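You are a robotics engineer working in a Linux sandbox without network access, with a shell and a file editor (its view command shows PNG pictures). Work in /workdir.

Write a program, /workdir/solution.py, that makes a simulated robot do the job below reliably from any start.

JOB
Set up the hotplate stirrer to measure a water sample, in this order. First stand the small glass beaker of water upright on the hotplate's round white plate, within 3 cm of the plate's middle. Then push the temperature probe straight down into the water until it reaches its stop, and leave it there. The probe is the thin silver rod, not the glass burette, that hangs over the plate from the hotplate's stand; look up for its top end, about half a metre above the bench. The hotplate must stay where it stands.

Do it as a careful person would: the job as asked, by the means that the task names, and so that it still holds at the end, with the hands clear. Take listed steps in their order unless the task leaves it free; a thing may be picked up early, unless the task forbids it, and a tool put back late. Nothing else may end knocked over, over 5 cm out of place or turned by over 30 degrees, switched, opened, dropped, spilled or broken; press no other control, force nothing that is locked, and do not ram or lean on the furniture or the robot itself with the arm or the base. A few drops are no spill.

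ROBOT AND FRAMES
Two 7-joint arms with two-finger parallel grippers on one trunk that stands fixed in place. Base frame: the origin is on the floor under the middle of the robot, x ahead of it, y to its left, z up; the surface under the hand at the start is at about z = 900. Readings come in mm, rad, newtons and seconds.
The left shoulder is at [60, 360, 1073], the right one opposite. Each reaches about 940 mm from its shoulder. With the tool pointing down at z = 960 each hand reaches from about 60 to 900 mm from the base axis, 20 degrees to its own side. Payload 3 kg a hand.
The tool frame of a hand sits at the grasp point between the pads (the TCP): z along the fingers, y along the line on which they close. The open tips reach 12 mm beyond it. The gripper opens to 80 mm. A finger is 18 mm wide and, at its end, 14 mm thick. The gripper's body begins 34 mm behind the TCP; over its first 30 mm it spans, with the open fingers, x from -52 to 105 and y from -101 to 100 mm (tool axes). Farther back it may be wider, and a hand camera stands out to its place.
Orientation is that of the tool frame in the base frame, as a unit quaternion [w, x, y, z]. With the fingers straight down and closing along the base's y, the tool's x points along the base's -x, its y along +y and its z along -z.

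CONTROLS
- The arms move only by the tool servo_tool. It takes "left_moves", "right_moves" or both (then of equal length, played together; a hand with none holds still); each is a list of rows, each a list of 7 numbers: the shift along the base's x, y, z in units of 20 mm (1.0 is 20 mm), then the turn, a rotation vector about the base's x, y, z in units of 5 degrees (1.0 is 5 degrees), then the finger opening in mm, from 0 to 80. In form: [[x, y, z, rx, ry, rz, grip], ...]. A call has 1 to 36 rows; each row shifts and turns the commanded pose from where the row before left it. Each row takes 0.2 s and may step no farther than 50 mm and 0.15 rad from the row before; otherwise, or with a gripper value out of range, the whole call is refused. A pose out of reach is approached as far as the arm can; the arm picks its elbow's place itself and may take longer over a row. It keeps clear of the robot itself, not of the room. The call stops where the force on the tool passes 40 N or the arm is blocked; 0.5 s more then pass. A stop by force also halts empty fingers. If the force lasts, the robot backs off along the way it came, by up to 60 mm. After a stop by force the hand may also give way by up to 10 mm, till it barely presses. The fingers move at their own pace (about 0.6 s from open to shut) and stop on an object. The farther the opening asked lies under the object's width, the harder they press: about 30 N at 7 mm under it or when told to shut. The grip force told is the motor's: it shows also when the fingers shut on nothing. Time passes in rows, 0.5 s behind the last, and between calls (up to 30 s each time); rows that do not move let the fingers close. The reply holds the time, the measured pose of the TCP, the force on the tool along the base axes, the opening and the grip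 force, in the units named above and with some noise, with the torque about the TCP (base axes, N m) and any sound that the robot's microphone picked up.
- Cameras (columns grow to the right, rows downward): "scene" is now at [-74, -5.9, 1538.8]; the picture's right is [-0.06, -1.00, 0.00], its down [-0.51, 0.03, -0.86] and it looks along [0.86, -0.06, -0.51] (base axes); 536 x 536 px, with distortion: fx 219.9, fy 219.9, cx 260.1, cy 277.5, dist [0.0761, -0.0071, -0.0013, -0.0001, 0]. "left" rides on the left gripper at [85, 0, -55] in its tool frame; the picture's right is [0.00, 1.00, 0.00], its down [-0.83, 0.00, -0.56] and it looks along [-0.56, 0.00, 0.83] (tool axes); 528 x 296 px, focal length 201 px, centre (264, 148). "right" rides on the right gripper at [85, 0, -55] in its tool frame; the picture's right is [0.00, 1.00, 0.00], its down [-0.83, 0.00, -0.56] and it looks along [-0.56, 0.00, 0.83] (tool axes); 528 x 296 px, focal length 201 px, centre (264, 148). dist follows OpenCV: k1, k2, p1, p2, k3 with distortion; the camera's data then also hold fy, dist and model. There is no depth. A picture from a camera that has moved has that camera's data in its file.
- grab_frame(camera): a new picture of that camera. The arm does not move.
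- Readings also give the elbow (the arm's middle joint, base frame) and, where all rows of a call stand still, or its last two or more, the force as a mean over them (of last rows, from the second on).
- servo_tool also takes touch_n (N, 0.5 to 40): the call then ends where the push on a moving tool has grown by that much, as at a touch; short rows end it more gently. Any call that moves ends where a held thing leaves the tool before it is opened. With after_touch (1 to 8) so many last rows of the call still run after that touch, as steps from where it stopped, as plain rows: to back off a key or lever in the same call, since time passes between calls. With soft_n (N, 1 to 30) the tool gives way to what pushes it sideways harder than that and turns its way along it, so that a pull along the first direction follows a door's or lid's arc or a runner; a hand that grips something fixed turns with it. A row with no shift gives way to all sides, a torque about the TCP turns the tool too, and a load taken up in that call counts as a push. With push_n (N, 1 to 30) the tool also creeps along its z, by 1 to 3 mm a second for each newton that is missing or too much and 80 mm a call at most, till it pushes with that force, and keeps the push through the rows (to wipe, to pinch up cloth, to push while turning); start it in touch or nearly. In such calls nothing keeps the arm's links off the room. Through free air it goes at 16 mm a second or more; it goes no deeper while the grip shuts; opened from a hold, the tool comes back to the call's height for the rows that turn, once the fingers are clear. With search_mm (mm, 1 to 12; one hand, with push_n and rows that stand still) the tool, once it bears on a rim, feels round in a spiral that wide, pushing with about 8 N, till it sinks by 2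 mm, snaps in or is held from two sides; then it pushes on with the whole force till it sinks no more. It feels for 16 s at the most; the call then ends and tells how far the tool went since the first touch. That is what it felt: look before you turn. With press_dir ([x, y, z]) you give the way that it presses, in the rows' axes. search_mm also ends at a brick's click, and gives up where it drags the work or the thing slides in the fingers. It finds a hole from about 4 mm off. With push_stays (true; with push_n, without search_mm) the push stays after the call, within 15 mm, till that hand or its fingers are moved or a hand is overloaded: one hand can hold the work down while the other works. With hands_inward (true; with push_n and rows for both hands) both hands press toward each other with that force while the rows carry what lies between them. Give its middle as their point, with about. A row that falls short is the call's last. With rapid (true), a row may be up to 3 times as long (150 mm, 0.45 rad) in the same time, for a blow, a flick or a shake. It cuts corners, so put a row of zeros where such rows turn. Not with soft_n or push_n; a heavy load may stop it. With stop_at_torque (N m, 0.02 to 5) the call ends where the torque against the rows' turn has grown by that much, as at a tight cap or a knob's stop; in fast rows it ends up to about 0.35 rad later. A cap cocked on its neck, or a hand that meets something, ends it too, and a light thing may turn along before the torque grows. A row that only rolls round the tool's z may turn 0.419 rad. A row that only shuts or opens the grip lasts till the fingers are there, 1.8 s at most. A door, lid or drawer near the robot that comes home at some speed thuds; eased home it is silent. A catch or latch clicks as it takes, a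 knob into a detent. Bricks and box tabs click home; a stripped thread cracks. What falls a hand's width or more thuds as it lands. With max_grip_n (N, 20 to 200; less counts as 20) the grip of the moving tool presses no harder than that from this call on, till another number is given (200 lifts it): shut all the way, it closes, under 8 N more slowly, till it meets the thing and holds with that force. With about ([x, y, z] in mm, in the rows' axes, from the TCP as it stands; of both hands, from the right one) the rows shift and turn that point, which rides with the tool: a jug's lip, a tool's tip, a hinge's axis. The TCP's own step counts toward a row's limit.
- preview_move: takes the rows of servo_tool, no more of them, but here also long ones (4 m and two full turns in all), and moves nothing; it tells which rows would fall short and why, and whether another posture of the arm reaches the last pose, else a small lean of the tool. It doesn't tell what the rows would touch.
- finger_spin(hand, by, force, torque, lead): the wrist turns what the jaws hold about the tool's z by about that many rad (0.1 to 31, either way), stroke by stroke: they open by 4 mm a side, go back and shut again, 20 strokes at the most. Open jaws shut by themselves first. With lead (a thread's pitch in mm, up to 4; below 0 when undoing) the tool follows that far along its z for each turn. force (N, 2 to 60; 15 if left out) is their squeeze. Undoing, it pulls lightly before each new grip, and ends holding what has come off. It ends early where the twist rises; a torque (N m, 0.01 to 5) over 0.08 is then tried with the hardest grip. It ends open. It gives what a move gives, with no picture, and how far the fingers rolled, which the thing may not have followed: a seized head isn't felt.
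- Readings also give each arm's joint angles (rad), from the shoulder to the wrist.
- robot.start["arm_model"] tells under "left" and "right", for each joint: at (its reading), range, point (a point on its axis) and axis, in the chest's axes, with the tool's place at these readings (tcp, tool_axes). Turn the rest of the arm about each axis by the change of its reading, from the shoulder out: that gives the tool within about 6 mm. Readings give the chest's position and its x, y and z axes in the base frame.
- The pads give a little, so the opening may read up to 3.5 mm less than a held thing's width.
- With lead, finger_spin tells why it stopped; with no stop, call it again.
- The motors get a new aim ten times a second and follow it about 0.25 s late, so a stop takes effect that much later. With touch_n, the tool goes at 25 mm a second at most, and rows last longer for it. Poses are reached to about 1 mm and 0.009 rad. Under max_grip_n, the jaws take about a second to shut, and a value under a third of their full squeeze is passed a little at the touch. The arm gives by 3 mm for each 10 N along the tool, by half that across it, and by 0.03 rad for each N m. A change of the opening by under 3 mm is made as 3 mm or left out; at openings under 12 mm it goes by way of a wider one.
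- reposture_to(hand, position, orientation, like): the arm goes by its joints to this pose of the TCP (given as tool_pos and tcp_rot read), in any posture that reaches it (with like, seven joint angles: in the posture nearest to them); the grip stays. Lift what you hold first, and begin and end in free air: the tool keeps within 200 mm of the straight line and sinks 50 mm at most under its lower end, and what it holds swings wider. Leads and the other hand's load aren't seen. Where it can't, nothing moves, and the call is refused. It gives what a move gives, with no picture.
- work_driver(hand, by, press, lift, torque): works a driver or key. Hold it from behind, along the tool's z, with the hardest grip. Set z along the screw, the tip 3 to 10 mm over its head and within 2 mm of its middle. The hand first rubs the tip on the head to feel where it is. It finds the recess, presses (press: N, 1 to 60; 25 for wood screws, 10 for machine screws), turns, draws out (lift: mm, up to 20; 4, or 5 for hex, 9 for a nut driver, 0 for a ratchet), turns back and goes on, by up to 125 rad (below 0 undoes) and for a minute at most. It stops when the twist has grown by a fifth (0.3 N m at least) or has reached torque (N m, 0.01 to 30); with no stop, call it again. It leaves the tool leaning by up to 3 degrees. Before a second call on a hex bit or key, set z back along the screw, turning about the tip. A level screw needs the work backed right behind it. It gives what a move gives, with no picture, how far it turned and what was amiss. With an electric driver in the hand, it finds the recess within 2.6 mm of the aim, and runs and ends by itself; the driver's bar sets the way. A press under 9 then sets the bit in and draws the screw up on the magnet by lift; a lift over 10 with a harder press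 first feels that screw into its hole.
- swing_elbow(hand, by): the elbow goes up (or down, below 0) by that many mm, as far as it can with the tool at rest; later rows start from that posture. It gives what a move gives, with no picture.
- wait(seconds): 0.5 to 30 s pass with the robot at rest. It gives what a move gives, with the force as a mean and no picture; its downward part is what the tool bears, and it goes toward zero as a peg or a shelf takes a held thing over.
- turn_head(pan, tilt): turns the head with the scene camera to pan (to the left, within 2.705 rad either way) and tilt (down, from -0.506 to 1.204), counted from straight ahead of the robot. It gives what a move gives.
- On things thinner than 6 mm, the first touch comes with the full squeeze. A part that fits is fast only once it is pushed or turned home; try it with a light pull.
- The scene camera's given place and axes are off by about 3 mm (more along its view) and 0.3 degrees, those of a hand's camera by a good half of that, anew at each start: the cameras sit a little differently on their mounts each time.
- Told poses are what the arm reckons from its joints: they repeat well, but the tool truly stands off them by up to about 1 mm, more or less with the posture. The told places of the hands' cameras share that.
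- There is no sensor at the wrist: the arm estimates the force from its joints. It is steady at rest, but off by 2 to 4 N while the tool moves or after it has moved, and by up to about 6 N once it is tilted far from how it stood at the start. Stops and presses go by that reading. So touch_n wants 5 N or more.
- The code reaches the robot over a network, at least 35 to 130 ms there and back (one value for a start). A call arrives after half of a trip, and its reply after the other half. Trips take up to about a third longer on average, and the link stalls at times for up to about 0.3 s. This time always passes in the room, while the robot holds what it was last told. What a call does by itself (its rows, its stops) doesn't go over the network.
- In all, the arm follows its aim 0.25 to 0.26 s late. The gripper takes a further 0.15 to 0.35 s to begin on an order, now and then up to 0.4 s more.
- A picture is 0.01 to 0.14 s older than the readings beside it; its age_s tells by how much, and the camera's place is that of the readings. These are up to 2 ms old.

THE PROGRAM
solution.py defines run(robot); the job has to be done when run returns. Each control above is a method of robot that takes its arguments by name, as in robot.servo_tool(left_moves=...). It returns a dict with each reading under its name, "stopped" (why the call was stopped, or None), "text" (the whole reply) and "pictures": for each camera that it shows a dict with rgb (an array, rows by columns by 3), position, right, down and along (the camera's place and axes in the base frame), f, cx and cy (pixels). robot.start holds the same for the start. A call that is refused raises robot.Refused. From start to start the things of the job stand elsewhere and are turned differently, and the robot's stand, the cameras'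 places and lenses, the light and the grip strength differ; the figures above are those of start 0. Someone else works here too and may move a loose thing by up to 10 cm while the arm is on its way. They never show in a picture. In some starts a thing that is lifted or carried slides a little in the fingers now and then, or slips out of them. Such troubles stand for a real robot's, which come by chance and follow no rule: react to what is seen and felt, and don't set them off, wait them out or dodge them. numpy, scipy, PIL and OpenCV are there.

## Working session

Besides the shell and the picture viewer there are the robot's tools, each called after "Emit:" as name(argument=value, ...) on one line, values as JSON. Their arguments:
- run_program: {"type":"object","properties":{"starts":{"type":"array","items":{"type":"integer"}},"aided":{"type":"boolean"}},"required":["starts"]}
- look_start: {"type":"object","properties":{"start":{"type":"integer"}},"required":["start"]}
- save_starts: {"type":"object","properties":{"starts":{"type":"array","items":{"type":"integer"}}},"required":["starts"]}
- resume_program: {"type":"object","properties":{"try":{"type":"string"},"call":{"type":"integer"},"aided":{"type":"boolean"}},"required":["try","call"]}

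Start 0 reads:
time_s: 0.0
left_tool_pos: [572.5, 359.7, 1306.8]
left_tcp_rot: [0.0, 0.0, 1.0, -0.001]
left_wrist_force: [0.0, 0.0, 0.0]
left_wrist_torque: [0.0, 0.0, 0.0]
left_gripper_width: 80.0
left_grip_force: 0.1
left_joint angles: [0.03, -0.101, -0.028, 1.58, -0.002, 1.663, 0.003]
left_elbow: [109.8, 361.1, 1395.9]
right_tool_pos: [573.4, -360.7, 1306.0]
right_tcp_rot: [0.0, 0.001, 1.0, 0.0]
right_wrist_force: [0.0, 0.0, 0.0]
right_wrist_torque: [0.0, 0.0, 0.0]
right_gripper_width: 80.0
right_grip_force: 0.1
right_joint angles: [0.014, -0.099, -0.016, 1.58, -0.002, 1.663, 0.002]
right_elbow: [111.0, -360.1, 1396.1]
chest position: [-0.0, 0.0, 1073.0]
chest axes: [[1.0, 0.0, 0.0], [0.0, 1.0, 0.0], [0.0, 0.0, 1.0]]
head pan, tilt: [-0.065, 0.532]
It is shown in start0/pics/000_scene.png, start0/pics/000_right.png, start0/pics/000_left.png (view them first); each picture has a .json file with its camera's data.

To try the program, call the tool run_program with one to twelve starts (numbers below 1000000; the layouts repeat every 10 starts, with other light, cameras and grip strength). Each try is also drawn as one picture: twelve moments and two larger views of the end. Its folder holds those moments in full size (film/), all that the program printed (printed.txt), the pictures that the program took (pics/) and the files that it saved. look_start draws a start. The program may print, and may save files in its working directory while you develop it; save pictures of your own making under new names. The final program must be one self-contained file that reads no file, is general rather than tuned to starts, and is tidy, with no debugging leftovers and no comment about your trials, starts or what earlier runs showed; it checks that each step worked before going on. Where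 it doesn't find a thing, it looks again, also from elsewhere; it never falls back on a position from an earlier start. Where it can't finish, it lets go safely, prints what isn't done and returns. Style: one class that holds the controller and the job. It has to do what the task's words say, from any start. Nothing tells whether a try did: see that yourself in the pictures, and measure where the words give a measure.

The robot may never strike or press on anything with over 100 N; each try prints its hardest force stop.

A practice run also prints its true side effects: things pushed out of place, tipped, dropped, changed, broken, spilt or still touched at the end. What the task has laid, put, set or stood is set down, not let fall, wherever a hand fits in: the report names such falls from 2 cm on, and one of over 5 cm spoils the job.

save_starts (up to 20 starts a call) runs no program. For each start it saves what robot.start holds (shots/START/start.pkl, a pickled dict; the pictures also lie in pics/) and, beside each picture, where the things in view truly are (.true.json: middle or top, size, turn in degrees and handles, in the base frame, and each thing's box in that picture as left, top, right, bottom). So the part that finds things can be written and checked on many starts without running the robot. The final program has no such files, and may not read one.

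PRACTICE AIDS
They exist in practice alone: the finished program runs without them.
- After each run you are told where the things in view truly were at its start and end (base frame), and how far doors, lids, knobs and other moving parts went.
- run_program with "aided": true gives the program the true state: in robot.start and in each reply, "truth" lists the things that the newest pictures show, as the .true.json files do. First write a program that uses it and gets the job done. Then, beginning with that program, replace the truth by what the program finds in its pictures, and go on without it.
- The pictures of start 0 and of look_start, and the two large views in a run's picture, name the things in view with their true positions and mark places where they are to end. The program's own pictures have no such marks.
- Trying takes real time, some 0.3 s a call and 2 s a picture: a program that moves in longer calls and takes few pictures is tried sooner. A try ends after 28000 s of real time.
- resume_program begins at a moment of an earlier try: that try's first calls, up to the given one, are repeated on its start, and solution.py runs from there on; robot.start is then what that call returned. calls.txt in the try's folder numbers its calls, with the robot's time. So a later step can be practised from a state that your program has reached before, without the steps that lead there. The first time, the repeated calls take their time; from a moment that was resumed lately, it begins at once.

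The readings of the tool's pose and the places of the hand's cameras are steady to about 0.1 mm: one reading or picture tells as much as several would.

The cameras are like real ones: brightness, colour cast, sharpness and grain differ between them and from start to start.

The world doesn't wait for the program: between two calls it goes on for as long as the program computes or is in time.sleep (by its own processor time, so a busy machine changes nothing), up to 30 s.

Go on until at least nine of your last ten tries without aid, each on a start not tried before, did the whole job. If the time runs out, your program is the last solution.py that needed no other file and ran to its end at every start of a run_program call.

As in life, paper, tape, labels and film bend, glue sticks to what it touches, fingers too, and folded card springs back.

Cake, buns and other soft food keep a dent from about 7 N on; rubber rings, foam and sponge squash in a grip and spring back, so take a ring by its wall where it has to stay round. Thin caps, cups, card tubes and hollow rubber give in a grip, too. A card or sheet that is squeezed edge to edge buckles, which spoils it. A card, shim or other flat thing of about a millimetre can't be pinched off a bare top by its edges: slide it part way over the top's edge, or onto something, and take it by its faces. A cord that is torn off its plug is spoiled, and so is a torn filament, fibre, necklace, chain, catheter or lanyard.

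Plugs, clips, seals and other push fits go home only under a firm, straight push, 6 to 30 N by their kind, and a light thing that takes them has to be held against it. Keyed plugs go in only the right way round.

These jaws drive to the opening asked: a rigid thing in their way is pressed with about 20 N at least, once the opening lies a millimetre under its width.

```bash
cd /workdir; ls -laR . | head -50; cat start0/pics/*.json; nproc; free -g; python3 -c "import cv2, scipy, numpy; print(cv2.__version__, scipy.__version__, numpy.__version__)"; pip list 2>/dev/null
```

```text
.:
total 16
drwxr-xr-x  4 agent agent 4096 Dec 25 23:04 .
drwxr-xr-x 22 root  root  4096 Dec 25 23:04 ..
drwxr-xr-x  2 agent agent 4096 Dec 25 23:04 pics
drwxr-xr-x  3 agent agent 4096 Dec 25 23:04 start0

./pics:
total 8
drwxr-xr-x 2 agent agent 4096 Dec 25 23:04 .
drwxr-xr-x 4 agent agent 4096 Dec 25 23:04 ..

./start0:
total 12
drwxr-xr-x 3 agent agent 4096 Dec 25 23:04 .
drwxr-xr-x 4 agent agent 4096 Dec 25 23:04 ..
drwxr-xr-x 2 agent agent 4096 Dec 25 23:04 pics

./start0/pics:
total 976
drwxr-xr-x 2 agent agent   4096 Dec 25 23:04 .
drwxr-xr-x 3 agent agent   4096 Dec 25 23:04 ..
-rw-r--r-- 1 agent agent    195 Jan  1  1970 000_left.json
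-rw-r--r-- 1 agent agent 284433 Jan  1  1970 000_left.png
-rw-r--r-- 1 agent agent    194 Jan  1  1970 000_right.json
-rw-r--r-- 1 agent agent 284583 Jan  1  1970 000_right.png
-rw-r--r-- 1 agent agent    276 Jan  1  1970 000_scene.json
-rw-r--r-- 1 agent agent 403969 Jan  1  1970 000_scene.png
{"position": [488.7, 359.5, 1361.3], "right": [-0.0001, 1.0, -0.0004], "down": [0.8267, 0.0002, 0.5627], "along": [0.5627, -0.0003, -0.8267], "f": 201.4, "cx": 264.0, "cy": 148.0, "age_s": 0.034}{"position": [488.3, -360.6, 1361.2], "right": [0.0018, 1.0, 0.0001], "down": [0.8267, -0.0015, 0.5626], "along": [0.5626, -0.001, -0.8267], "f": 201.4, "cx": 264.0, "cy": 148.0, "age_s": 0.046}{"position": [-74.0, -5.9, 1538.8], "right": [-0.0648, -0.9979, 0.0], "down": [-0.5071, 0.0329, -0.8613], "along": [0.8594, -0.0558, -0.5082], "f": 219.9, "cx": 260.1, "cy": 277.5, "fy": 219.9, "dist": [0.0761, -0.0071, -0.0013, -0.0001, 0], "model": "radial", "age_s": 0.041}2
               total        used        free      shared  buff/cache   available
Mem:               3           0           3           0           0           3
Swap:              0           0           0
4.12.0 1.16.1 2.3.5
```

View /workdir/start0/pics/000_scene.png

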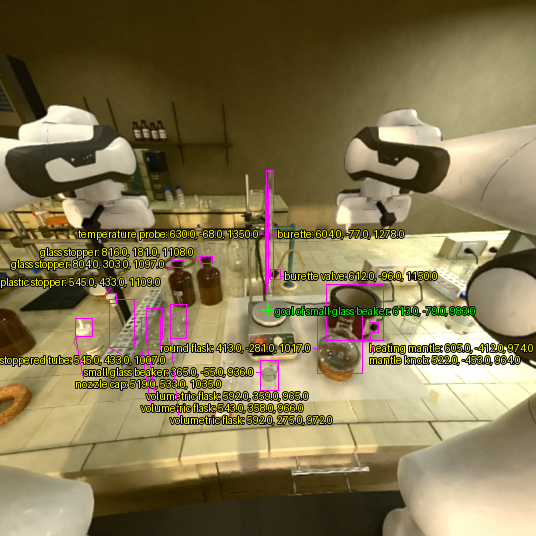

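View /workdir/start0/pics/000_right.png

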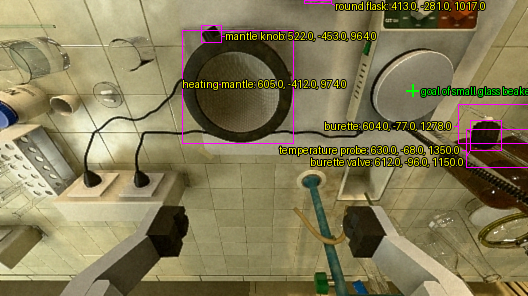

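View /workdir/start0/pics/000_left.png

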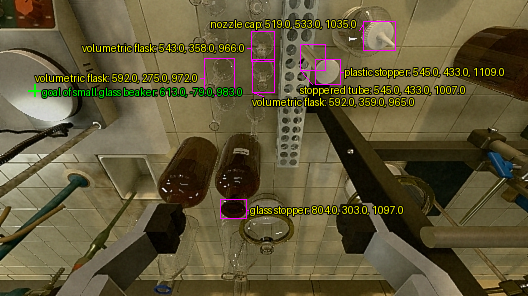

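Emit:
save_starts(starts=[0,1,2,3,4,5,6,7,8,9,10,11,12,13,14,15,16,17,18,19])

```text
shots/0: start.pkl, pics/000_scene.true.json, pics/000_right.true.json, pics/000_left.true.json
shots/1: start.pkl, pics/000_scene.true.json, pics/000_right.true.json, pics/000_left.true.json
shots/2: start.pkl, pics/000_scene.true.json, pics/000_right.true.json, pics/000_left.true.json
shots/3: start.pkl, pics/000_scene.true.json, pics/000_right.true.json, pics/000_left.true.json
shots/4: start.pkl, pics/000_scene.true.json, pics/000_right.true.json, pics/000_left.true.json
shots/5: start.pkl, pics/000_scene.true.json, pics/000_right.true.json, pics/000_left.true.json
shots/6: start.pkl, pics/000_scene.true.json, pics/000_right.true.json, pics/000_left.true.json
shots/7: start.pkl, pics/000_scene.true.json, pics/000_right.true.json, pics/000_left.true.json
shots/8: start.pkl, pics/000_scene.true.json, pics/000_right.true.json, pics/000_left.true.json
shots/9: start.pkl, pics/000_scene.true.json, pics/000_right.true.json, pics/000_left.true.json
shots/10: start.pkl, pics/000_scene.true.json, pics/000_right.true.json, pics/000_left.true.json
shots/11: start.pkl, pics/000_scene.true.json, pics/000_right.true.json, pics/000_left.true.json
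shots/12: start.pkl, pics/000_scene.true.json, pics/000_right.true.json, pics/000_left.true.json
shots/13: start.pkl, pics/000_scene.true.json, pics/000_right.true.json, pics/000_left.true.json
shots/14: start.pkl, pics/000_scene.true.json, pics/000_right.true.json, pics/000_left.true.json
shots/15: start.pkl, pics/000_scene.true.json, pics/000_right.true.json, pics/000_left.true.json
shots/16: start.pkl, pics/000_scene.true.json, pics/000_right.true.json, pics/000_left.true.json
shots/17: start.pkl, pics/000_scene.true.json, pics/000_right.true.json, pics/000_left.true.json
shots/18: start.pkl, pics/000_scene.true.json, pics/000_right.true.json, pics/000_left.true.json
shots/19: start.pkl, pics/000_scene.true.json, pics/000_right.true.json, pics/000_left.true.json
```

Emit:
look_start(start=1)

```text
time_s: 0.0
left_tool_pos: [573.3, 359.9, 1305.7]
left_tcp_rot: [-0.001, 0.0, 1.0, 0.0]
left_wrist_force: [0.0, 0.0, 0.0]
left_wrist_torque: [0.0, 0.0, 0.0]
left_gripper_width: 79.9
left_grip_force: 0.0
left_joint angles: [-0.017, -0.099, 0.016, 1.58, 0.002, 1.663, -0.002]
left_elbow: [111.0, 360.1, 1395.7]
right_tool_pos: [573.4, -360.3, 1305.7]
right_tcp_rot: [0.0, 0.0, 1.0, 0.0]
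right_wrist_force: [0.0, 0.0, 0.0]
right_wrist_torque: [0.0, 0.0, 0.0]
right_gripper_width: 79.9
right_grip_force: 0.0
right_joint angles: [0.021, -0.099, -0.019, 1.58, -0.002, 1.663, 0.0]
right_elbow: [110.9, -361.1, 1395.9]
chest position: [0.1, -0.0, 1073.1]
chest axes: [[1.0, 0.0, 0.0], [0.0, 1.0, 0.0], [0.0, 0.0, 1.0]]
head pan, tilt: [0.251, 0.55]
pictures: runs/002_start1/pics/000_scene.png, runs/002_start1/pics/000_right.png, runs/002_start1/pics/000_left.png
```

```bash
cd /workdir; cat shots/0/pics/000_scene.true.json; echo; python3 -c "
import pickle
d=pickle.load(open('shots/0/start.pkl','rb'))
for k,v in d.items():
    if k=='pictures':
        for c,p in v.items(): print(c,{a:(b.shape if hasattr(b,'shape') and a=='rgb' else b) for a,b in p.items()})
    else: print(k,repr(v))
"; ls shots/0/pics
```

```text
{"time_s": 0.0, "things": [{"name": "small glass beaker", "centre": [365.0, -55.0, 936.0], "size": [54.0, 54.0, 71.0], "yaw": 82.0, "tilt": 0, "foot_top_z": [900.0, 972.0], "box": [260, 360, 278, 390]}, {"name": "round hot plate", "top": [613.0, -79.0, 983.0], "size": [120.0, 120.0], "yaw": -90.0}, {"name": "temperature probe", "centre": [630.0, -68.0, 1350.0], "handles": [[630.0, -68.0, 1421.0]], "moves": "slides", "axis": [0.0, 0.0, -1.0], "now": 0.0, "shut_open": [0.0, 108.0], "box": [265, 185, 268, 283]}, {"name": "plastic stopper", "centre": [545.0, 433.0, 1109.0], "size": [27.0, 26.0, 37.0], "yaw": -90.0, "tilt": 0, "foot_top_z": [1091.0, 1128.0], "box": [105, 293, 116, 303]}, {"name": "burette", "centre": [604.0, -77.0, 1278.0], "size": [26.0, 19.0, 404.0], "yaw": -90.0, "tilt": 0, "foot_top_z": [1076.0, 1480.0], "box": [266, 170, 273, 293]}, {"name": "stoppered tube", "centre": [545.0, 433.0, 1007.0], "size": [19.0, 19.0, 200.0], "yaw": -90.0, "tilt":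 0, "foot_top_z": [907.0, 1107.0], "box": [109, 299, 134, 347]}, {"name": "burette valve", "centre": [612.0, -96.0, 1150.0], "handles": [[613.0, -98.0, 1152.0]], "moves": "turns", "axis": [0.24, -0.65, 0.73], "pivot": [609.0, -86.0, 1139.0], "now": 0.0, "shut_open": [0.0, 180.0], "box": [270, 269, 280, 279]}, {"name": "glass stopper", "centre": [804.0, 303.0, 1097.0], "size": [49.0, 48.0, 30.0], "yaw": -98.0, "tilt": 0, "foot_top_z": [1082.0, 1111.0], "box": [171, 260, 183, 267]}, {"name": "nozzle cap", "centre": [519.0, 533.0, 1035.0], "size": [38.0, 38.0, 49.0], "yaw": -40.0, "tilt": 0, "foot_top_z": [1010.0, 1060.0], "box": [75, 318, 92, 336]}, {"name": "heating mantle", "centre": [605.0, -412.0, 974.0], "size": [192.0, 174.0, 137.0], "yaw": -90.0, "tilt": 0, "foot_top_z": [905.0, 1042.0], "box": [326, 284, 383, 340]}, {"name": "mantle knob", "centre": [522.0, -453.0, 964.0], "handles": [[520.0, -454.0, 964.0]], "moves": "turns", "axis": [0.87, 0.5, 0.0], "pivot": [529.0, -448.0, 964.0], "now": 0.0, "shut_open": [0.0, 270.0], "box": [369, 322, 378, 332]}, {"name": "round flask", "centre": [413.0, -281.0, 1017.0], "size": [131.0, 128.0, 202.0], "yaw": 123.0, "tilt": 0, "foot_top_z": [916.0, 1118.0], "box": [317, 311, 362, 373]}, {"name": "glass stopper", "centre": [816.0, 181.0, 1108.0], "size": [49.0, 48.0, 30.0], "yaw": 110.0, "tilt": 0, "foot_top_z": [1093.0, 1122.0], "box": [200, 256, 212, 263]}, {"name": "volumetric flask", "centre": [592.0, 359.0, 965.0], "size": [44.0, 44.0, 130.0], "yaw": -8.0, "tilt": 0, "foot_top_z": [900.0, 1030.0], "box": [146, 308, 162, 339]}, {"name": "volumetric flask", "centre": [543.0, 358.0, 966.0], "size": [44.0, 44.0, 131.0], "yaw": -42.0, "tilt": 0, "foot_top_z": [900.0, 1031.0], "box": [141, 317, 160, 349]}, {"name": "volumetric flask",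 "centre": [592.0, 275.0, 972.0], "size": [43.0, 43.0, 143.0], "yaw": -21.0, "tilt": 0, "foot_top_z": [900.0, 1043.0], "box": [170, 304, 186, 338]}]}
stopped None
text 'time_s: 0.0\nleft_tool_pos: [572.5, 359.7, 1306.8]\nleft_tcp_rot: [0.0, 0.0, 1.0, -0.001]\nleft_wrist_force: [0.0, 0.0, 0.0]\nleft_wrist_torque: [0.0, 0.0, 0.0]\nleft_gripper_width: 80.0\nleft_grip_force: 0.1\nleft_joint angles: [0.03, -0.101, -0.028, 1.58, -0.002, 1.663, 0.003]\nleft_elbow: [109.8, 361.1, 1395.9]\nright_tool_pos: [573.4, -360.7, 1306.0]\nright_tcp_rot: [0.0, 0.001, 1.0, 0.0]\nright_wrist_force: [0.0, 0.0, 0.0]\nright_wrist_torque: [0.0, 0.0, 0.0]\nright_gripper_width: 80.0\nright_grip_force: 0.1\nright_joint angles: [0.014, -0.099, -0.016, 1.58, -0.002, 1.663, 0.002]\nright_elbow: [111.0, -360.1, 1396.1]\nchest position: [-0.0, 0.0, 1073.0]\nchest axes: [[1.0, 0.0, 0.0], [0.0, 1.0, 0.0], [0.0, 0.0, 1.0]]\nhead pan, tilt: [-0.065, 0.532]'
time_s 0.0
left_tool_pos [572.5, 359.7, 1306.8]
left_tcp_rot [0.0, 0.0, 1.0, -0.001]
left_wrist_force [0.0, 0.0, 0.0]
left_wrist_torque [0.0, 0.0, 0.0]
left_gripper_width 80.0
left_grip_force 0.1
left_joint angles [0.03, -0.101, -0.028, 1.58, -0.002, 1.663, 0.003]
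left_elbow [109.8, 361.1, 1395.9]
right_tool_pos [573.4, -360.7, 1306.0]
right_tcp_rot [0.0, 0.001, 1.0, 0.0]
right_wrist_force [0.0, 0.0, 0.0]
right_wrist_torque [0.0, 0.0, 0.0]
right_gripper_width 80.0
right_grip_force 0.1
right_joint angles [0.014, -0.099, -0.016, 1.58, -0.002, 1.663, 0.002]
right_elbow [111.0, -360.1, 1396.1]
chest position [-0.0, 0.0, 1073.0]
chest axes [[1.0, 0.0, 0.0], [0.0, 1.0, 0.0], [0.0, 0.0, 1.0]]
head pan, tilt [-0.065, 0.532]
scene {'position': array([ -74. ,   -5.9, 1538.8]), 'right': array([-0.0648, -0.9979,  0.    ]), 'down': array([-0.5071,  0.0329, -0.8613]), 'along': array([ 0.8594, -0.0558, -0.5082]), 'f': 219.9, 'cx': 260.1, 'cy': 277.5, 'fy': 219.9, 'dist': array([ 0.0761, -0.0071, -0.0013, -0.0001,  0.    ]), 'model': 'radial', 'age_s': 0.041, 'rgb': (536, 536, 3)}
right {'position': array([ 488.3, -360.6, 1361.2]), 'right': array([1.8e-03, 1.0e+00, 1.0e-04]), 'down': array([ 0.8267, -0.0015,  0.5626]), 'along': array([ 0.5626, -0.001 , -0.8267]), 'f': 201.4, 'cx': 264.0, 'cy': 148.0, 'age_s': 0.046, 'rgb': (296, 528, 3)}
left {'position': array([ 488.7,  359.5, 1361.3]), 'right': array([-1.e-04,  1.e+00, -4.e-04]), 'down': array([8.267e-01, 2.000e-04, 5.627e-01]), 'along': array([ 5.627e-01, -3.000e-04, -8.267e-01]), 'f': 201.4, 'cx': 264.0, 'cy': 148.0, 'age_s': 0.034, 'rgb': (296, 528, 3)}
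arm_model {'left': {'at': [0.03019, -0.10175, -0.0274, 1.57917, -0.00192, 1.66417, 0.00297], 'range': [[-2.86234, 2.86234], [-1.72788, 1.72788], [-2.86234, 2.86234], [0.10472, 3.03687], [-2.86234, 2.86234], [-0.57596, 3.12414], [-3.64774, 2.07694]], 'point': [[60.0, 360.0, 0.0], [60.0, 360.0, 0.0], [27.9, 361.0, 314.4], [110.0, 360.8, 322.7], [484.6, 360.0, 440.6], [484.6, 360.0, 440.6], [572.6, 359.7, 333.6]], 'axis': [[0.0, 0.0, -1.0], [0.0301, 0.9995, 0.0], [0.1015, -0.0031, -0.9948], [0.0029, 1.0, -0.0028], [-0.9957, 0.0026, -0.0931], [0.0027, 1.0, -0.0009], [0.0001, 0.0009, 1.0]], 'slides': [False, False, False, False, False, False, False], 'tcp': [572.6, 359.6, 233.6], 'tool_axes': [[-1.0, -0.0003, 0.0001], [-0.0003, 1.0, -0.0009], [-0.0001, -0.0009, -1.0]]}, 'right': {'at': [0.01484, -0.10018, -0.01484, 1.57935, -0.00227, 1.66243, 0.00175], 'range': [[-2.86234, 2.86234], [-1.72788, 1.72788], [-2.86234, 2.86234], [0.10472, 3.03687], [-2.86234, 2.86234], [-0.57596, 3.12414], [-3.64774, 2.07694]], 'point': [[60.0, -360.0, 0.0], [60.0, -360.0, 0.0], [28.4, -360.5, 314.4], [110.5, -360.5, 322.7], [485.4, -360.6, 439.9], [485.4, -360.6, 439.9], [573.3, -360.7, 332.9]], 'axis': [[0.0, 0.0, 1.0], [-0.0148, 0.9999, 0.0], [-0.0999, -0.0015, 0.995], [0.0, 1.0, 0.0015], [0.9958, -0.0001, 0.0914], [0.0002, 1.0, -0.0007], [-0.0001, -0.0007, -1.0]], 'slides': [False, False, False, False, False, False, False], 'tcp': [573.3, -360.8, 232.9], 'tool_axes': [[-1.0, 0.0019, 0.0001], [0.0019, 1.0, -0.0007], [-0.0001, -0.0007, -1.0]]}}
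000_left.json
000_left.png
000_left.true.json
000_right.json
000_right.png
000_right.true.json
000_scene.json
000_scene.png
000_scene.true.json
```

View /workdir/runs/002_start1/pics/000_scene.png

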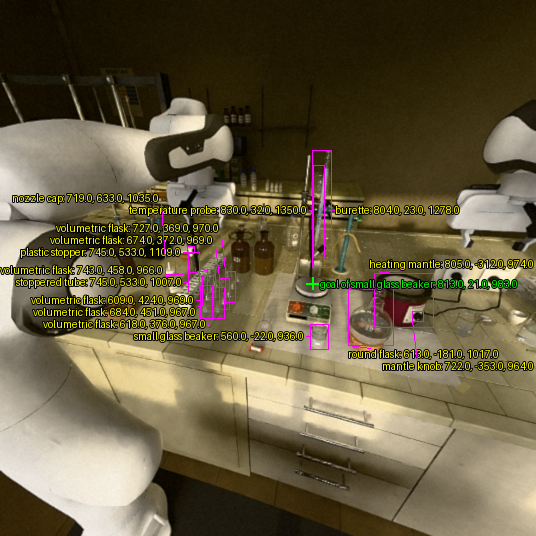

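```bash
cd /workdir; cat > tab.py <<'E'
import json,pickle,numpy as np,sys,glob
from PIL import Image
for s in range(20):
    d=pickle.load(open(f'shots/{s}/start.pkl','rb'))
    T={}
    for c in ['scene','left','right']:
        for t in json.load(open(f'shots/{s}/pics/000_{c}.true.json'))['things']:
            T.setdefault(t['name'],t)
    g=lambda n,k='centre': T[n].get(k) if n in T else None
    p=d['pictures']['scene']
    print(s,'bk',g('small glass beaker'),g('small glass beaker','size'),'pl',g('round hot plate','top'),g('round hot plate','yaw'),'pr',g('temperature probe','handles'),g('temperature probe','shut_open'),'bur',g('burette'),'fl',g('round flask'),'cam',p['position'],p['f'],p['rgb'].shape,d['head pan, tilt'],d['left_tool_pos'],d['pictures']['left']['f'],d['pictures']['left']['rgb'].shape)
E
python3 tab.py
python3 - <<'E'
import pickle,numpy as np
from PIL import Image
ims=[pickle.load(open(f'/workdir/shots/{s}/start.pkl','rb'))['pictures']['scene']['rgb'] for s in range(10)]
import cv2
ims=[cv2.resize(i,(536,536)) for i in ims]
Image.fromarray(np.vstack([np.hstack(ims[:3]),np.hstack(ims[3:6])])).save('/workdir/pics/a.png')
Image.fromarray(np.vstack([np.hstack(ims[6:8]),np.hstack(ims[8:10])])).save('/workdir/pics/b.png')
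E
```

```text
0 bk [365.0, -55.0, 936.0] [54.0, 54.0, 71.0] pl [613.0, -79.0, 983.0] -90.0 pr [[630.0, -68.0, 1421.0]] [0.0, 108.0] bur [604.0, -77.0, 1278.0] fl [413.0, -281.0, 1017.0] cam [ -74.    -5.9 1538.8] 219.9 (536, 536, 3) [-0.065, 0.532] [572.5, 359.7, 1306.8] 201.4 (296, 528, 3)
1 bk [560.0, -22.0, 936.0] [54.0, 54.0, 71.0] pl [813.0, 21.0, 983.0] -90.0 pr [[830.0, 32.0, 1421.0]] [0.0, 108.0] bur [804.0, 23.0, 1278.0] fl [613.0, -181.0, 1017.0] cam [ -77.    22.4 1537.3] 240.2 (536, 536, 3) [0.251, 0.55] [573.3, 359.9, 1305.7] 201.4 (296, 528, 3)
2 bk [364.0, 65.0, 936.0] [54.0, 54.0, 71.0] pl [613.0, 21.0, 983.0] -90.0 pr [[630.0, 32.0, 1421.0]] [0.0, 108.0] bur [604.0, 23.0, 1278.0] fl None cam [ -74.7   -6.9 1536.8] 229.6 (536, 536, 3) [-0.077, 0.555] [573.0, 359.9, 1306.2] 201.4 (296, 528, 3)
3 bk [395.0, 58.0, 936.0] [54.0, 54.0, 71.0] pl [663.0, 21.0, 983.0] -90.0 pr [[680.0, 32.0, 1421.0]] [0.0, 108.0] bur [654.0, 23.0, 1278.0] fl [463.0, -181.0, 1017.0] cam [ -74.9    6.3 1535.5] 186.9 (536, 536, 3) [0.072, 0.571] [573.4, 360.1, 1306.4] 201.4 (296, 528, 3)
4 bk [425.0, 98.0, 936.0] [54.0, 54.0, 71.0] pl [663.0, 71.0, 983.0] -90.0 pr [[680.0, 82.0, 1421.0]] [0.0, 108.0] bur [654.0, 73.0, 1278.0] fl [463.0, -131.0, 1017.0] cam [ -76.7   23.8 1539.9] 199.7 (536, 536, 3) [0.267, 0.522] [272.3, 197.0, 1562.2] 201.4 (296, 528, 3)
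5 bk [381.0, 3.0, 936.0] [54.0, 54.0, 71.0] pl [613.0, 21.0, 983.0] -90.0 pr [[630.0, 32.0, 1421.0]] [0.0, 108.0] bur [604.0, 23.0, 1278.0] fl None cam [ -75.7  -16.7 1537.4] 266.7 (536, 536, 3) [-0.187, 0.548] [573.1, 360.9, 1306.1] 201.4 (296, 528, 3)
6 bk [452.0, 84.0, 936.0] [54.0, 54.0, 71.0] pl [713.0, 21.0, 983.0] -90.0 pr [[730.0, 32.0, 1421.0]] [0.0, 108.0] bur [704.0, 23.0, 1278.0] fl [513.0, -181.0, 1017.0] cam [ -76.3  -12.  1533. ] 189.6 (536, 536, 3) [-0.136, 0.597] [573.7, 360.2, 1305.7] 201.4 (296, 528, 3)
7 bk [490.0, -111.0, 936.0] [54.0, 54.0, 71.0] pl [713.0, -179.0, 983.0] -90.0 pr [[730.0, -168.0, 1421.0]] [0.0, 108.0] bur None fl None cam [ -73.    -3.  1542.2] 225.3 (536, 536, 3) [-0.033, 0.496] [573.1, 360.0, 1306.8] 201.4 (296, 528, 3)
8 bk [423.0, 27.0, 936.0] [54.0, 54.0, 71.0] pl [663.0, 71.0, 983.0] -90.0 pr [[680.0, 82.0, 1421.0]] [0.0, 108.0] bur [654.0, 73.0, 1278.0] fl None cam [ -74.4    9.2 1538.1] 202.9 (536, 536, 3) [0.103, 0.539] [573.1, 360.1, 1306.6] 201.4 (296, 528, 3)
9 bk [401.0, 83.0, 936.0] [54.0, 54.0, 71.0] pl [663.0, 71.0, 983.0] -90.0 pr [[680.0, 82.0, 1421.0]] [0.0, 108.0] bur [654.0, 73.0, 1278.0] fl None cam [ -74.8   11.9 1538.3] 269.3 (536, 536, 3) [0.133, 0.539] [572.9, 360.9, 1305.6] 201.4 (296, 528, 3)
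10 bk [365.0, -55.0, 936.0] [54.0, 54.0, 71.0] pl [613.0, -79.0, 983.0] -90.0 pr [[630.0, -68.0, 1421.0]] [0.0, 108.0] bur [604.0, -77.0, 1278.0] fl [413.0, -281.0, 1017.0] cam [ -76.1   -4.1 1531.7] 202.1 (536, 536, 3) [-0.047, 0.613] [573.3, 359.7, 1306.0] 201.4 (296, 528, 3)
11 bk [560.0, -22.0, 936.0] [54.0, 54.0, 71.0] pl [813.0, 21.0, 983.0] -90.0 pr [[830.0, 32.0, 1421.0]] [0.0, 108.0] bur [804.0, 23.0, 1278.0] fl [613.0, -181.0, 1017.0] cam [ -75.6   15.7 1537.4] 215.6 (536, 536, 3) [0.175, 0.548] [572.9, 360.0, 1306.3] 201.4 (296, 528, 3)
12 bk [364.0, 65.0, 936.0] [54.0, 54.0, 71.0] pl [613.0, 21.0, 983.0] -90.0 pr [[630.0, 32.0, 1421.0]] [0.0, 108.0] bur [604.0, 23.0, 1278.0] fl None cam [ -74.5    2.9 1536.5] 234.8 (536, 536, 3) [0.033, 0.559] [573.1, 359.7, 1306.1] 201.4 (296, 528, 3)
13 bk [395.0, 58.0, 936.0] [54.0, 54.0, 71.0] pl [663.0, 21.0, 983.0] -90.0 pr [[680.0, 32.0, 1421.0]] [0.0, 108.0] bur [654.0, 23.0, 1278.0] fl [463.0, -181.0, 1017.0] cam [ -74.    -2.2 1538. ] 263.9 (536, 536, 3) [-0.024, 0.541] [573.1, 359.9, 1306.7] 201.4 (296, 528, 3)
14 bk [425.0, 98.0, 936.0] [54.0, 54.0, 71.0] pl [663.0, 71.0, 983.0] -90.0 pr [[680.0, 82.0, 1421.0]] [0.0, 108.0] bur [654.0, 73.0, 1278.0] fl None cam [-7.3200e+01  6.0000e-01  1.5411e+03] 221.3 (536, 536, 3) [0.007, 0.506] [573.2, 359.9, 1306.0] 201.4 (296, 528, 3)
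15 bk [381.0, 3.0, 936.0] [54.0, 54.0, 71.0] pl [613.0, 21.0, 983.0] -90.0 pr [[630.0, 32.0, 1421.0]] [0.0, 108.0] bur [604.0, 23.0, 1278.0] fl None cam [ -74.8   10.2 1537.2] 192.0 (536, 536, 3) [0.113, 0.552] [573.1, 359.7, 1306.9] 201.4 (296, 528, 3)
16 bk [452.0, 84.0, 936.0] [54.0, 54.0, 71.0] pl [713.0, 21.0, 983.0] -90.0 pr [[730.0, 32.0, 1421.0]] [0.0, 108.0] bur [704.0, 23.0, 1278.0] fl [513.0, -181.0, 1017.0] cam [ -75.2   20.5 1542.4] 248.4 (536, 536, 3) [0.227, 0.494] [573.4, 359.9, 1306.5] 201.4 (296, 528, 3)
17 bk [490.0, -111.0, 936.0] [54.0, 54.0, 71.0] pl [713.0, -179.0, 983.0] -90.0 pr [[730.0, -168.0, 1421.0]] [0.0, 108.0] bur None fl None cam [ -71.5   -3.5 1550.8] 190.8 (536, 536, 3) [-0.038, 0.403] [573.1, 360.4, 1306.7] 201.4 (296, 528, 3)
18 bk [423.0, 27.0, 936.0] [54.0, 54.0, 71.0] pl [663.0, 71.0, 983.0] -90.0 pr [[680.0, 82.0, 1421.0]] [0.0, 108.0] bur [654.0, 73.0, 1278.0] fl None cam [ -74.5   15.4 1541.4] 268.3 (536, 536, 3) [0.171, 0.503] [573.0, 360.6, 1306.1] 201.4 (296, 528, 3)
19 bk [401.0, 83.0, 936.0] [54.0, 54.0, 71.0] pl [663.0, 71.0, 983.0] -90.0 pr [[680.0, 82.0, 1421.0]] [0.0, 108.0] bur [654.0, 73.0, 1278.0] fl None cam [ -74.7    4.7 1536.1] 262.1 (536, 536, 3) [0.052, 0.564] [572.6, 360.5, 1305.6] 201.4 (296, 528, 3)
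```

View /workdir/pics/a.png

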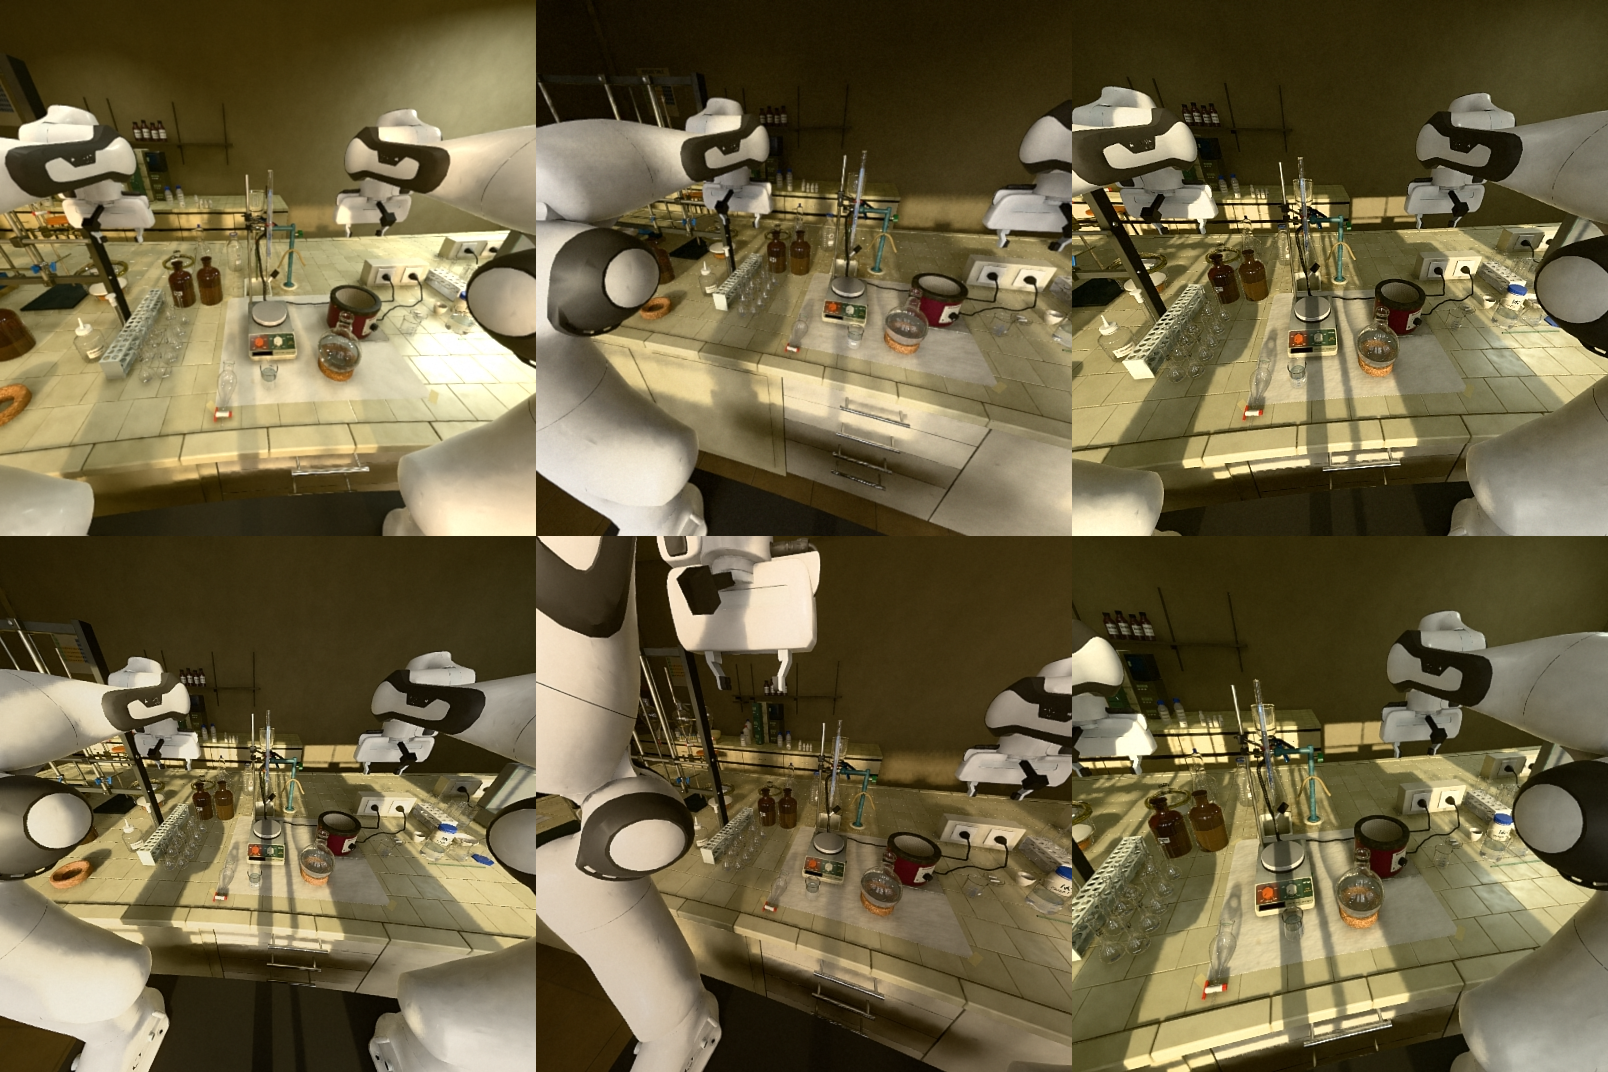

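View /workdir/pics/b.png

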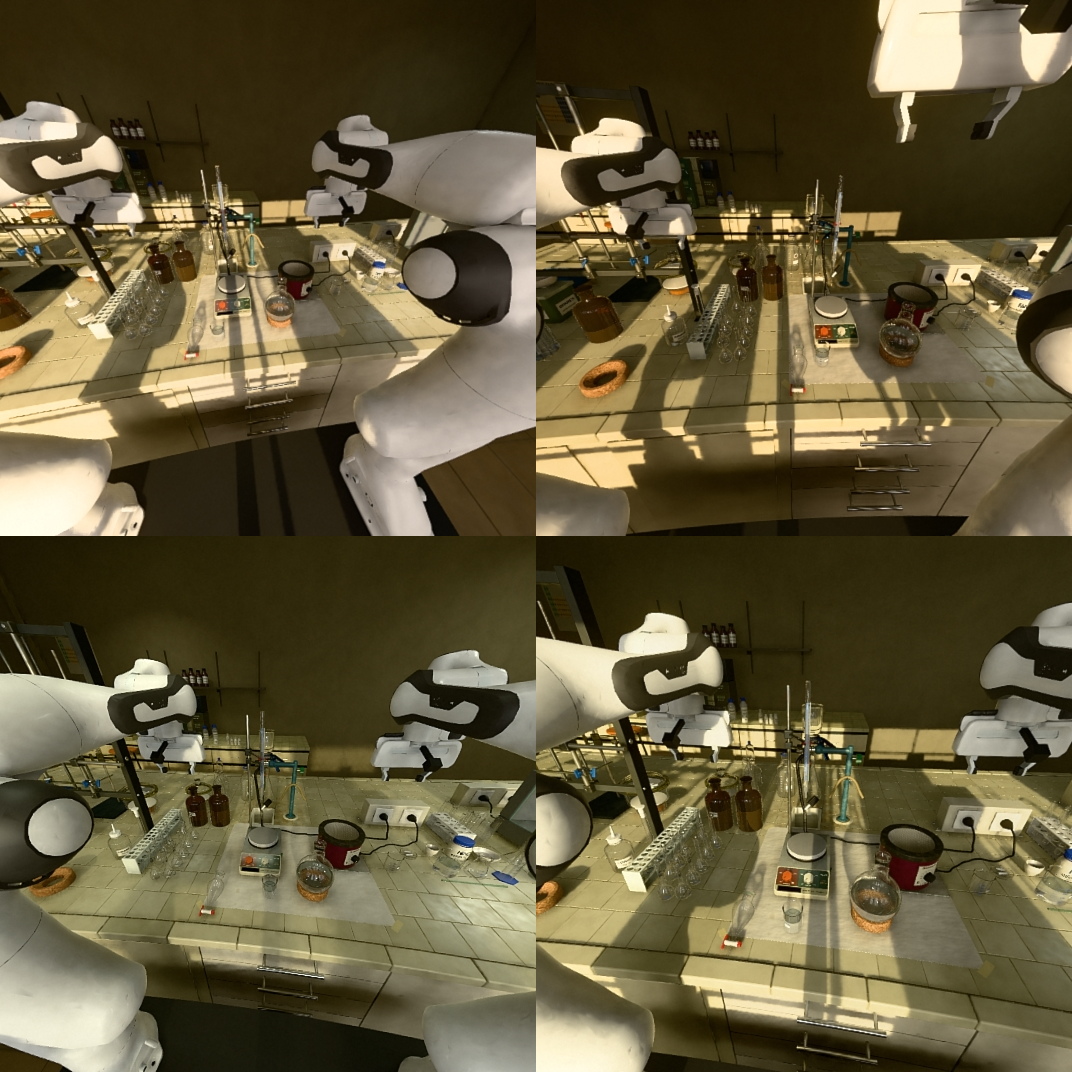

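```bash
cd /workdir; cat > common.py <<'E'
import json,pickle,numpy as np,cv2
from PIL import Image
def load(s):
    d=pickle.load(open(f'/workdir/shots/{s}/start.pkl','rb'))
    T={}
    for c in ['scene','left','right']:
        for t in json.load(open(f'/workdir/shots/{s}/pics/000_{c}.true.json'))['things']:
            T.setdefault(t['name'],t)
    return d,T
def proj(p,X):
    X=np.asarray(X,float)-np.asarray(p['position'])
    x=X@np.asarray(p['right']);y=X@np.asarray(p['down']);z=X@np.asarray(p['along'])
    x=x/z;y=y/z
    if p.get('dist') is not None:
        k1,k2,p1,p2,k3=p['dist'];r=x*x+y*y;g=1+k1*r+k2*r*r+k3*r**3
        x,y=x*g+2*p1*x*y+p2*(r+2*x*x),y*g+p1*(r+2*y*y)+2*p2*x*y
    return np.stack([p['f']*x+p['cx'],p.get('fy',p['f'])*y+p['cy']],-1)
def loadpic(path):
    p=json.load(open(path.replace('.png','.json')));p['rgb']=np.array(Image.open(path).convert('RGB'));return p
E
python3 - <<'E'
from common import *
out=[]
for s in [5,9,13,18]:
    d,T=load(s);p=d['pictures']['scene']
    u,v=proj(p,T['round hot plate']['top']).astype(int)
    out.append(cv2.resize(p['rgb'][v-190:v+110,u-50:u+50],None,fx=4,fy=4,interpolation=cv2.INTER_CUBIC))
Image.fromarray(np.hstack(out)).save('pics/a.png')
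E
```

```text
(no output)
```

View /workdir/pics/a.png

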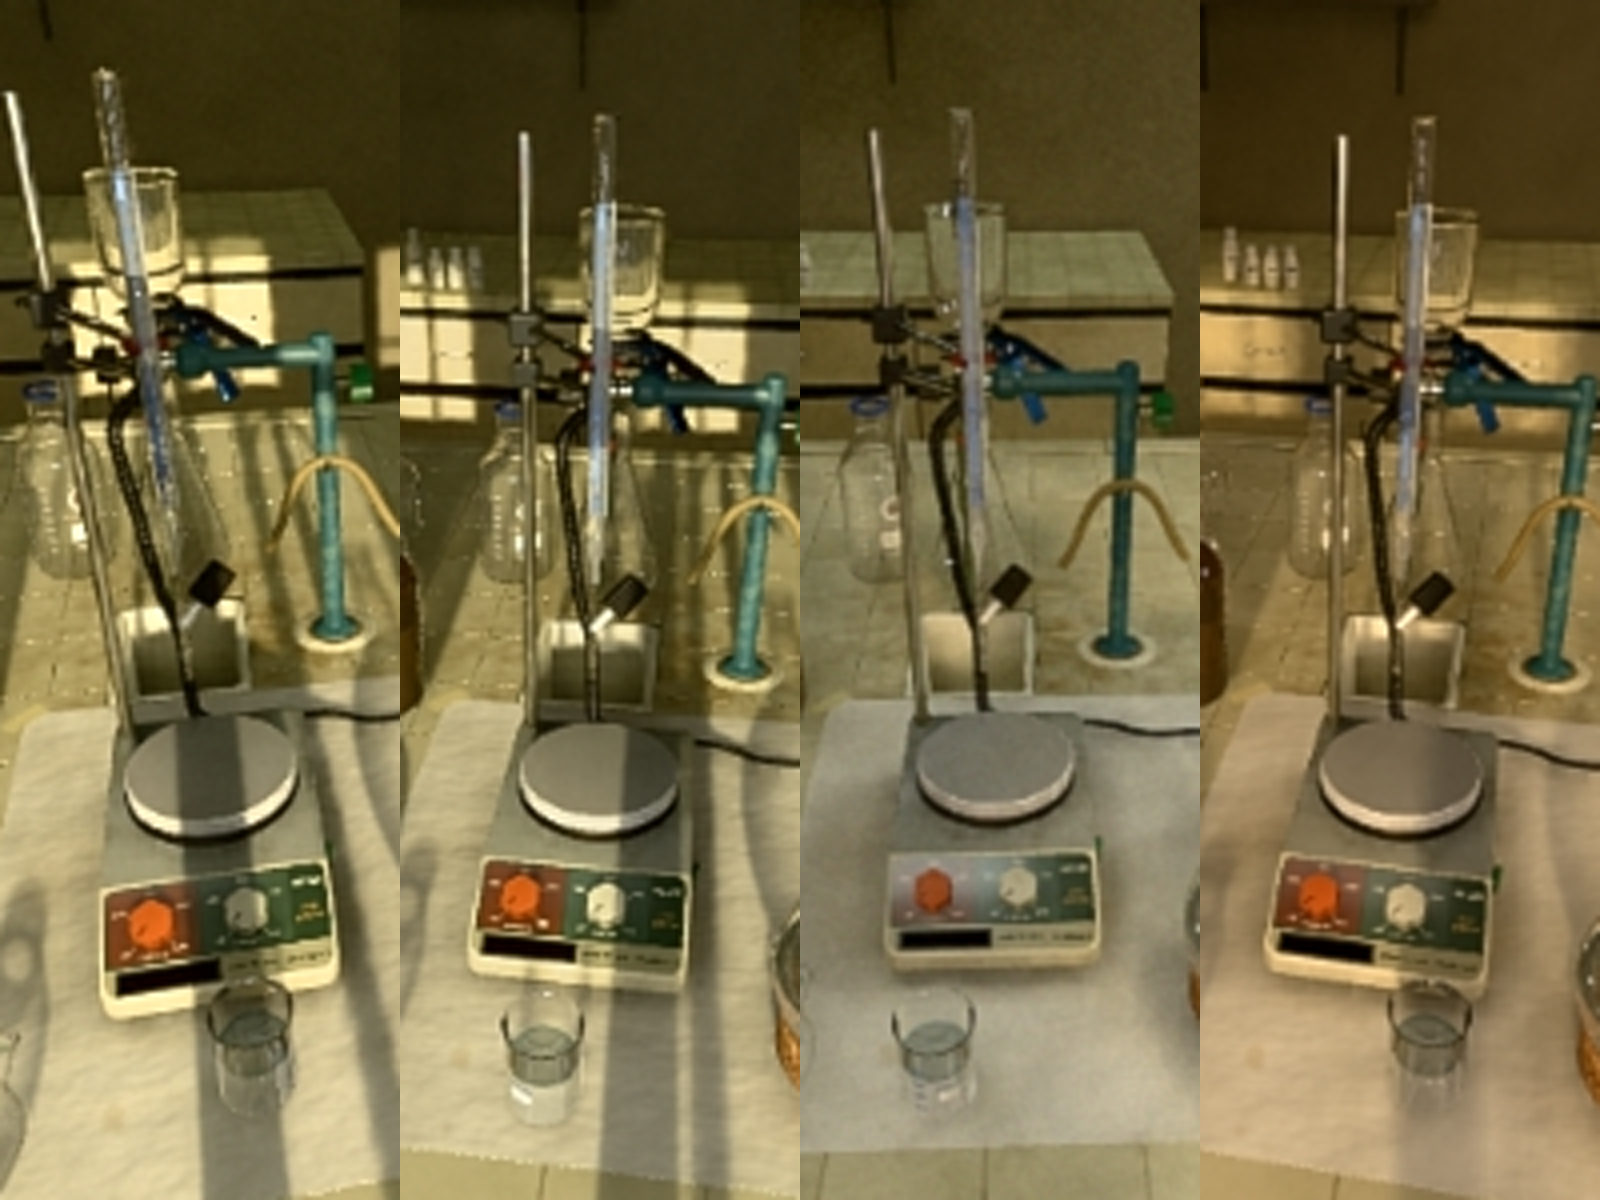

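```bash
cd /workdir; mkdir -p dev; cat > dev/base.py <<'E'
import numpy as np, cv2, pickle
from scipy.spatial.transform import Rotation as Rot
np.set_printoptions(precision=2,suppress=True,linewidth=200)
def unit(v):
    v=np.asarray(v,float);return v/np.linalg.norm(v)
def quat_to_R(q): return Rot.from_quat([q[1],q[2],q[3],q[0]]).as_matrix()
def R_to_quat(R):
    x,y,z,w=Rot.from_matrix(R).as_quat();return [float(w),float(x),float(y),float(z)]
def toolR(yaw,pitch,cam_up,roll=0):
    y,p=np.radians(yaw),np.radians(pitch)
    z=np.array([np.cos(y)*np.cos(p),np.sin(y)*np.cos(p),-np.sin(p)])
    x=np.array([np.cos(y)*np.sin(p),np.sin(y)*np.sin(p),np.cos(p)])*(1 if cam_up else -1)
    return np.column_stack([x,np.cross(z,x),z])@Rot.from_rotvec([0,0,np.radians(roll)]).as_matrix()
CAM=np.array([85.,0,-55])
def rod(a,t):
    x,y,z=a;c,s=np.cos(t),np.sin(t);C=1-c
    return np.array([[c+x*x*C,x*y*C-z*s,x*z*C+y*s],[y*x*C+z*s,c+y*y*C,y*z*C-x*s],[z*x*C-y*s,z*y*C+x*s,c+z*z*C]])
class Arm:
    def __init__(s,start,hand):
        m=start['arm_model'][hand];c=np.array(start['chest position'])
        s.at=np.array(m['at']);s.rng=np.array(m['range']);s.pt=np.array(m['point'])+c
        s.ax=np.array([unit(a) for a in m['axis']]);s.tcp=np.array(m['tcp'])+c
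        s.R=Rot.from_matrix(np.array(m['tool_axes']).T).as_matrix()
    def fk(s,q):
        R=np.eye(3);t=np.zeros(3);P=[];A=[]
        for i in range(7):
            P.append(R@s.pt[i]+t);A.append(R@s.ax[i])
            Ri=rod(s.ax[i],q[i]-s.at[i]);t=t+R@(s.pt[i]-Ri@s.pt[i]);R=R@Ri
        return R@s.tcp+t,R@s.R,np.array(P),np.array(A)
    def ik(s,p,R,q,it=60,margin=0.03):
        q=np.array(q,float)
        for _ in range(it):
            p0,R0,P,A=s.fk(q)
            e=np.r_[(p-p0)/300,Rot.from_matrix(R@R0.T).as_rotvec()]
            if np.linalg.norm(e)<1e-3: return q,True
            J=np.vstack([np.cross(A,p0-P).T/300,A.T])
            dq=J.T@np.linalg.solve(J@J.T+1e-3*np.eye(6),e)
            dq*=min(1,0.4/np.abs(dq).max())
            q=np.clip(q+dq,s.rng[:,0]+margin,s.rng[:,1]-margin)
        return q,False
class Ex:
    def __init__(s,robot):
        s.r=robot;s.last=robot.start;s.grip={'left':80,'right':80};s.log=[]
    def pose(s,h): return np.array(s.last[h+'_tool_pos']),quat_to_R(s.last[h+'_tcp_rot'])
    def show(s,h,tag=''):
        l=s.last
        print(tag,'t',l['time_s'],h,l[h+'_tool_pos'],'q',l[h+'_joint angles'],'el',l[h+'_elbow'],'F',l[h+'_wrist_force'],'w',l[h+'_gripper_width'],l[h+'_grip_force'],'stop',l['stopped'])
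    def move(s,h,p,R=None,step=40,rot=0.12,grip=None,**kw):
        p0,R0=s.pose(h);R=R0 if R is None else R
        if grip is not None: s.grip[h]=grip
        d=np.array(p)-p0;rv=Rot.from_matrix(R@R0.T).as_rotvec()
        n=int(max(1,np.ceil(max(np.linalg.norm(d)/step,np.linalg.norm(rv)/rot))))
        row=[*map(float,d/n/20),*map(float,np.degrees(rv)/n/5),s.grip[h]]
        while n>0:
            s.last=s.r.servo_tool(**{h+'_moves':[row]*min(n,36)},**kw);n-=36
            if s.last['stopped']: break
        s.show(h,'move err %.1f'%np.linalg.norm(s.pose(h)[0]-p))
        return s.last
    def view(s,h,cam,yaw,pitch,up=False):
        R=toolR(yaw,pitch+(-34.2 if up else 34.2),up)
        s.move(h,np.array(cam)-R@CAM,R)
        return s.grab(h)
    def grab(s,c):
        r=s.r.grab_frame(camera=c);return r['pictures'][c]
    def truth(s,name):
        for t in s.r.start['truth']:
            if t['name']==name: return t
E
cat > dev/ex1.py <<'E'
def run(robot):
    e=Ex(robot)
    print(type(robot.start.get('truth')),str(robot.start.get('truth'))[:600])
    P=np.array([613,-79,983.])
    def around(h,yaw,dist,z,pitch):
        c=np.array([P[0]-dist*np.cos(np.radians(yaw)),P[1]-dist*np.sin(np.radians(yaw)),z])
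        return e.view(h,c,yaw,pitch)
    e.move('right',[500,-330,1400])
    print(e.last['text'],list(e.last.keys()),e.last['pictures'].keys())
    around('right',60,220,1400,10)
    around('right',60,170,1330,10)
    e.grab('scene')
    around('right',60,170,1230,20)
    around('right',30,170,1230,20)
    around('right',30,170,1330,10)
    around('right',30,170,1420,10)
    around('right',85,170,1420,10)
    around('right',85,170,1330,10)
    around('right',85,170,1200,20)
    e.grab('scene')
    around('right',85,280,1300,20)
    e.move('right',[500,-400,1400],toolR(0,90,False))
    e.move('left',[450,250,1400])
    around('left',-45,170,1420,10)
    around('left',-45,170,1330,10)
    around('left',-45,170,1200,20)
    around('left',-20,200,1120,30)
    e.grab('scene')
E
cat dev/base.py dev/ex1.py > solution.py
```

```text
(no output)
```

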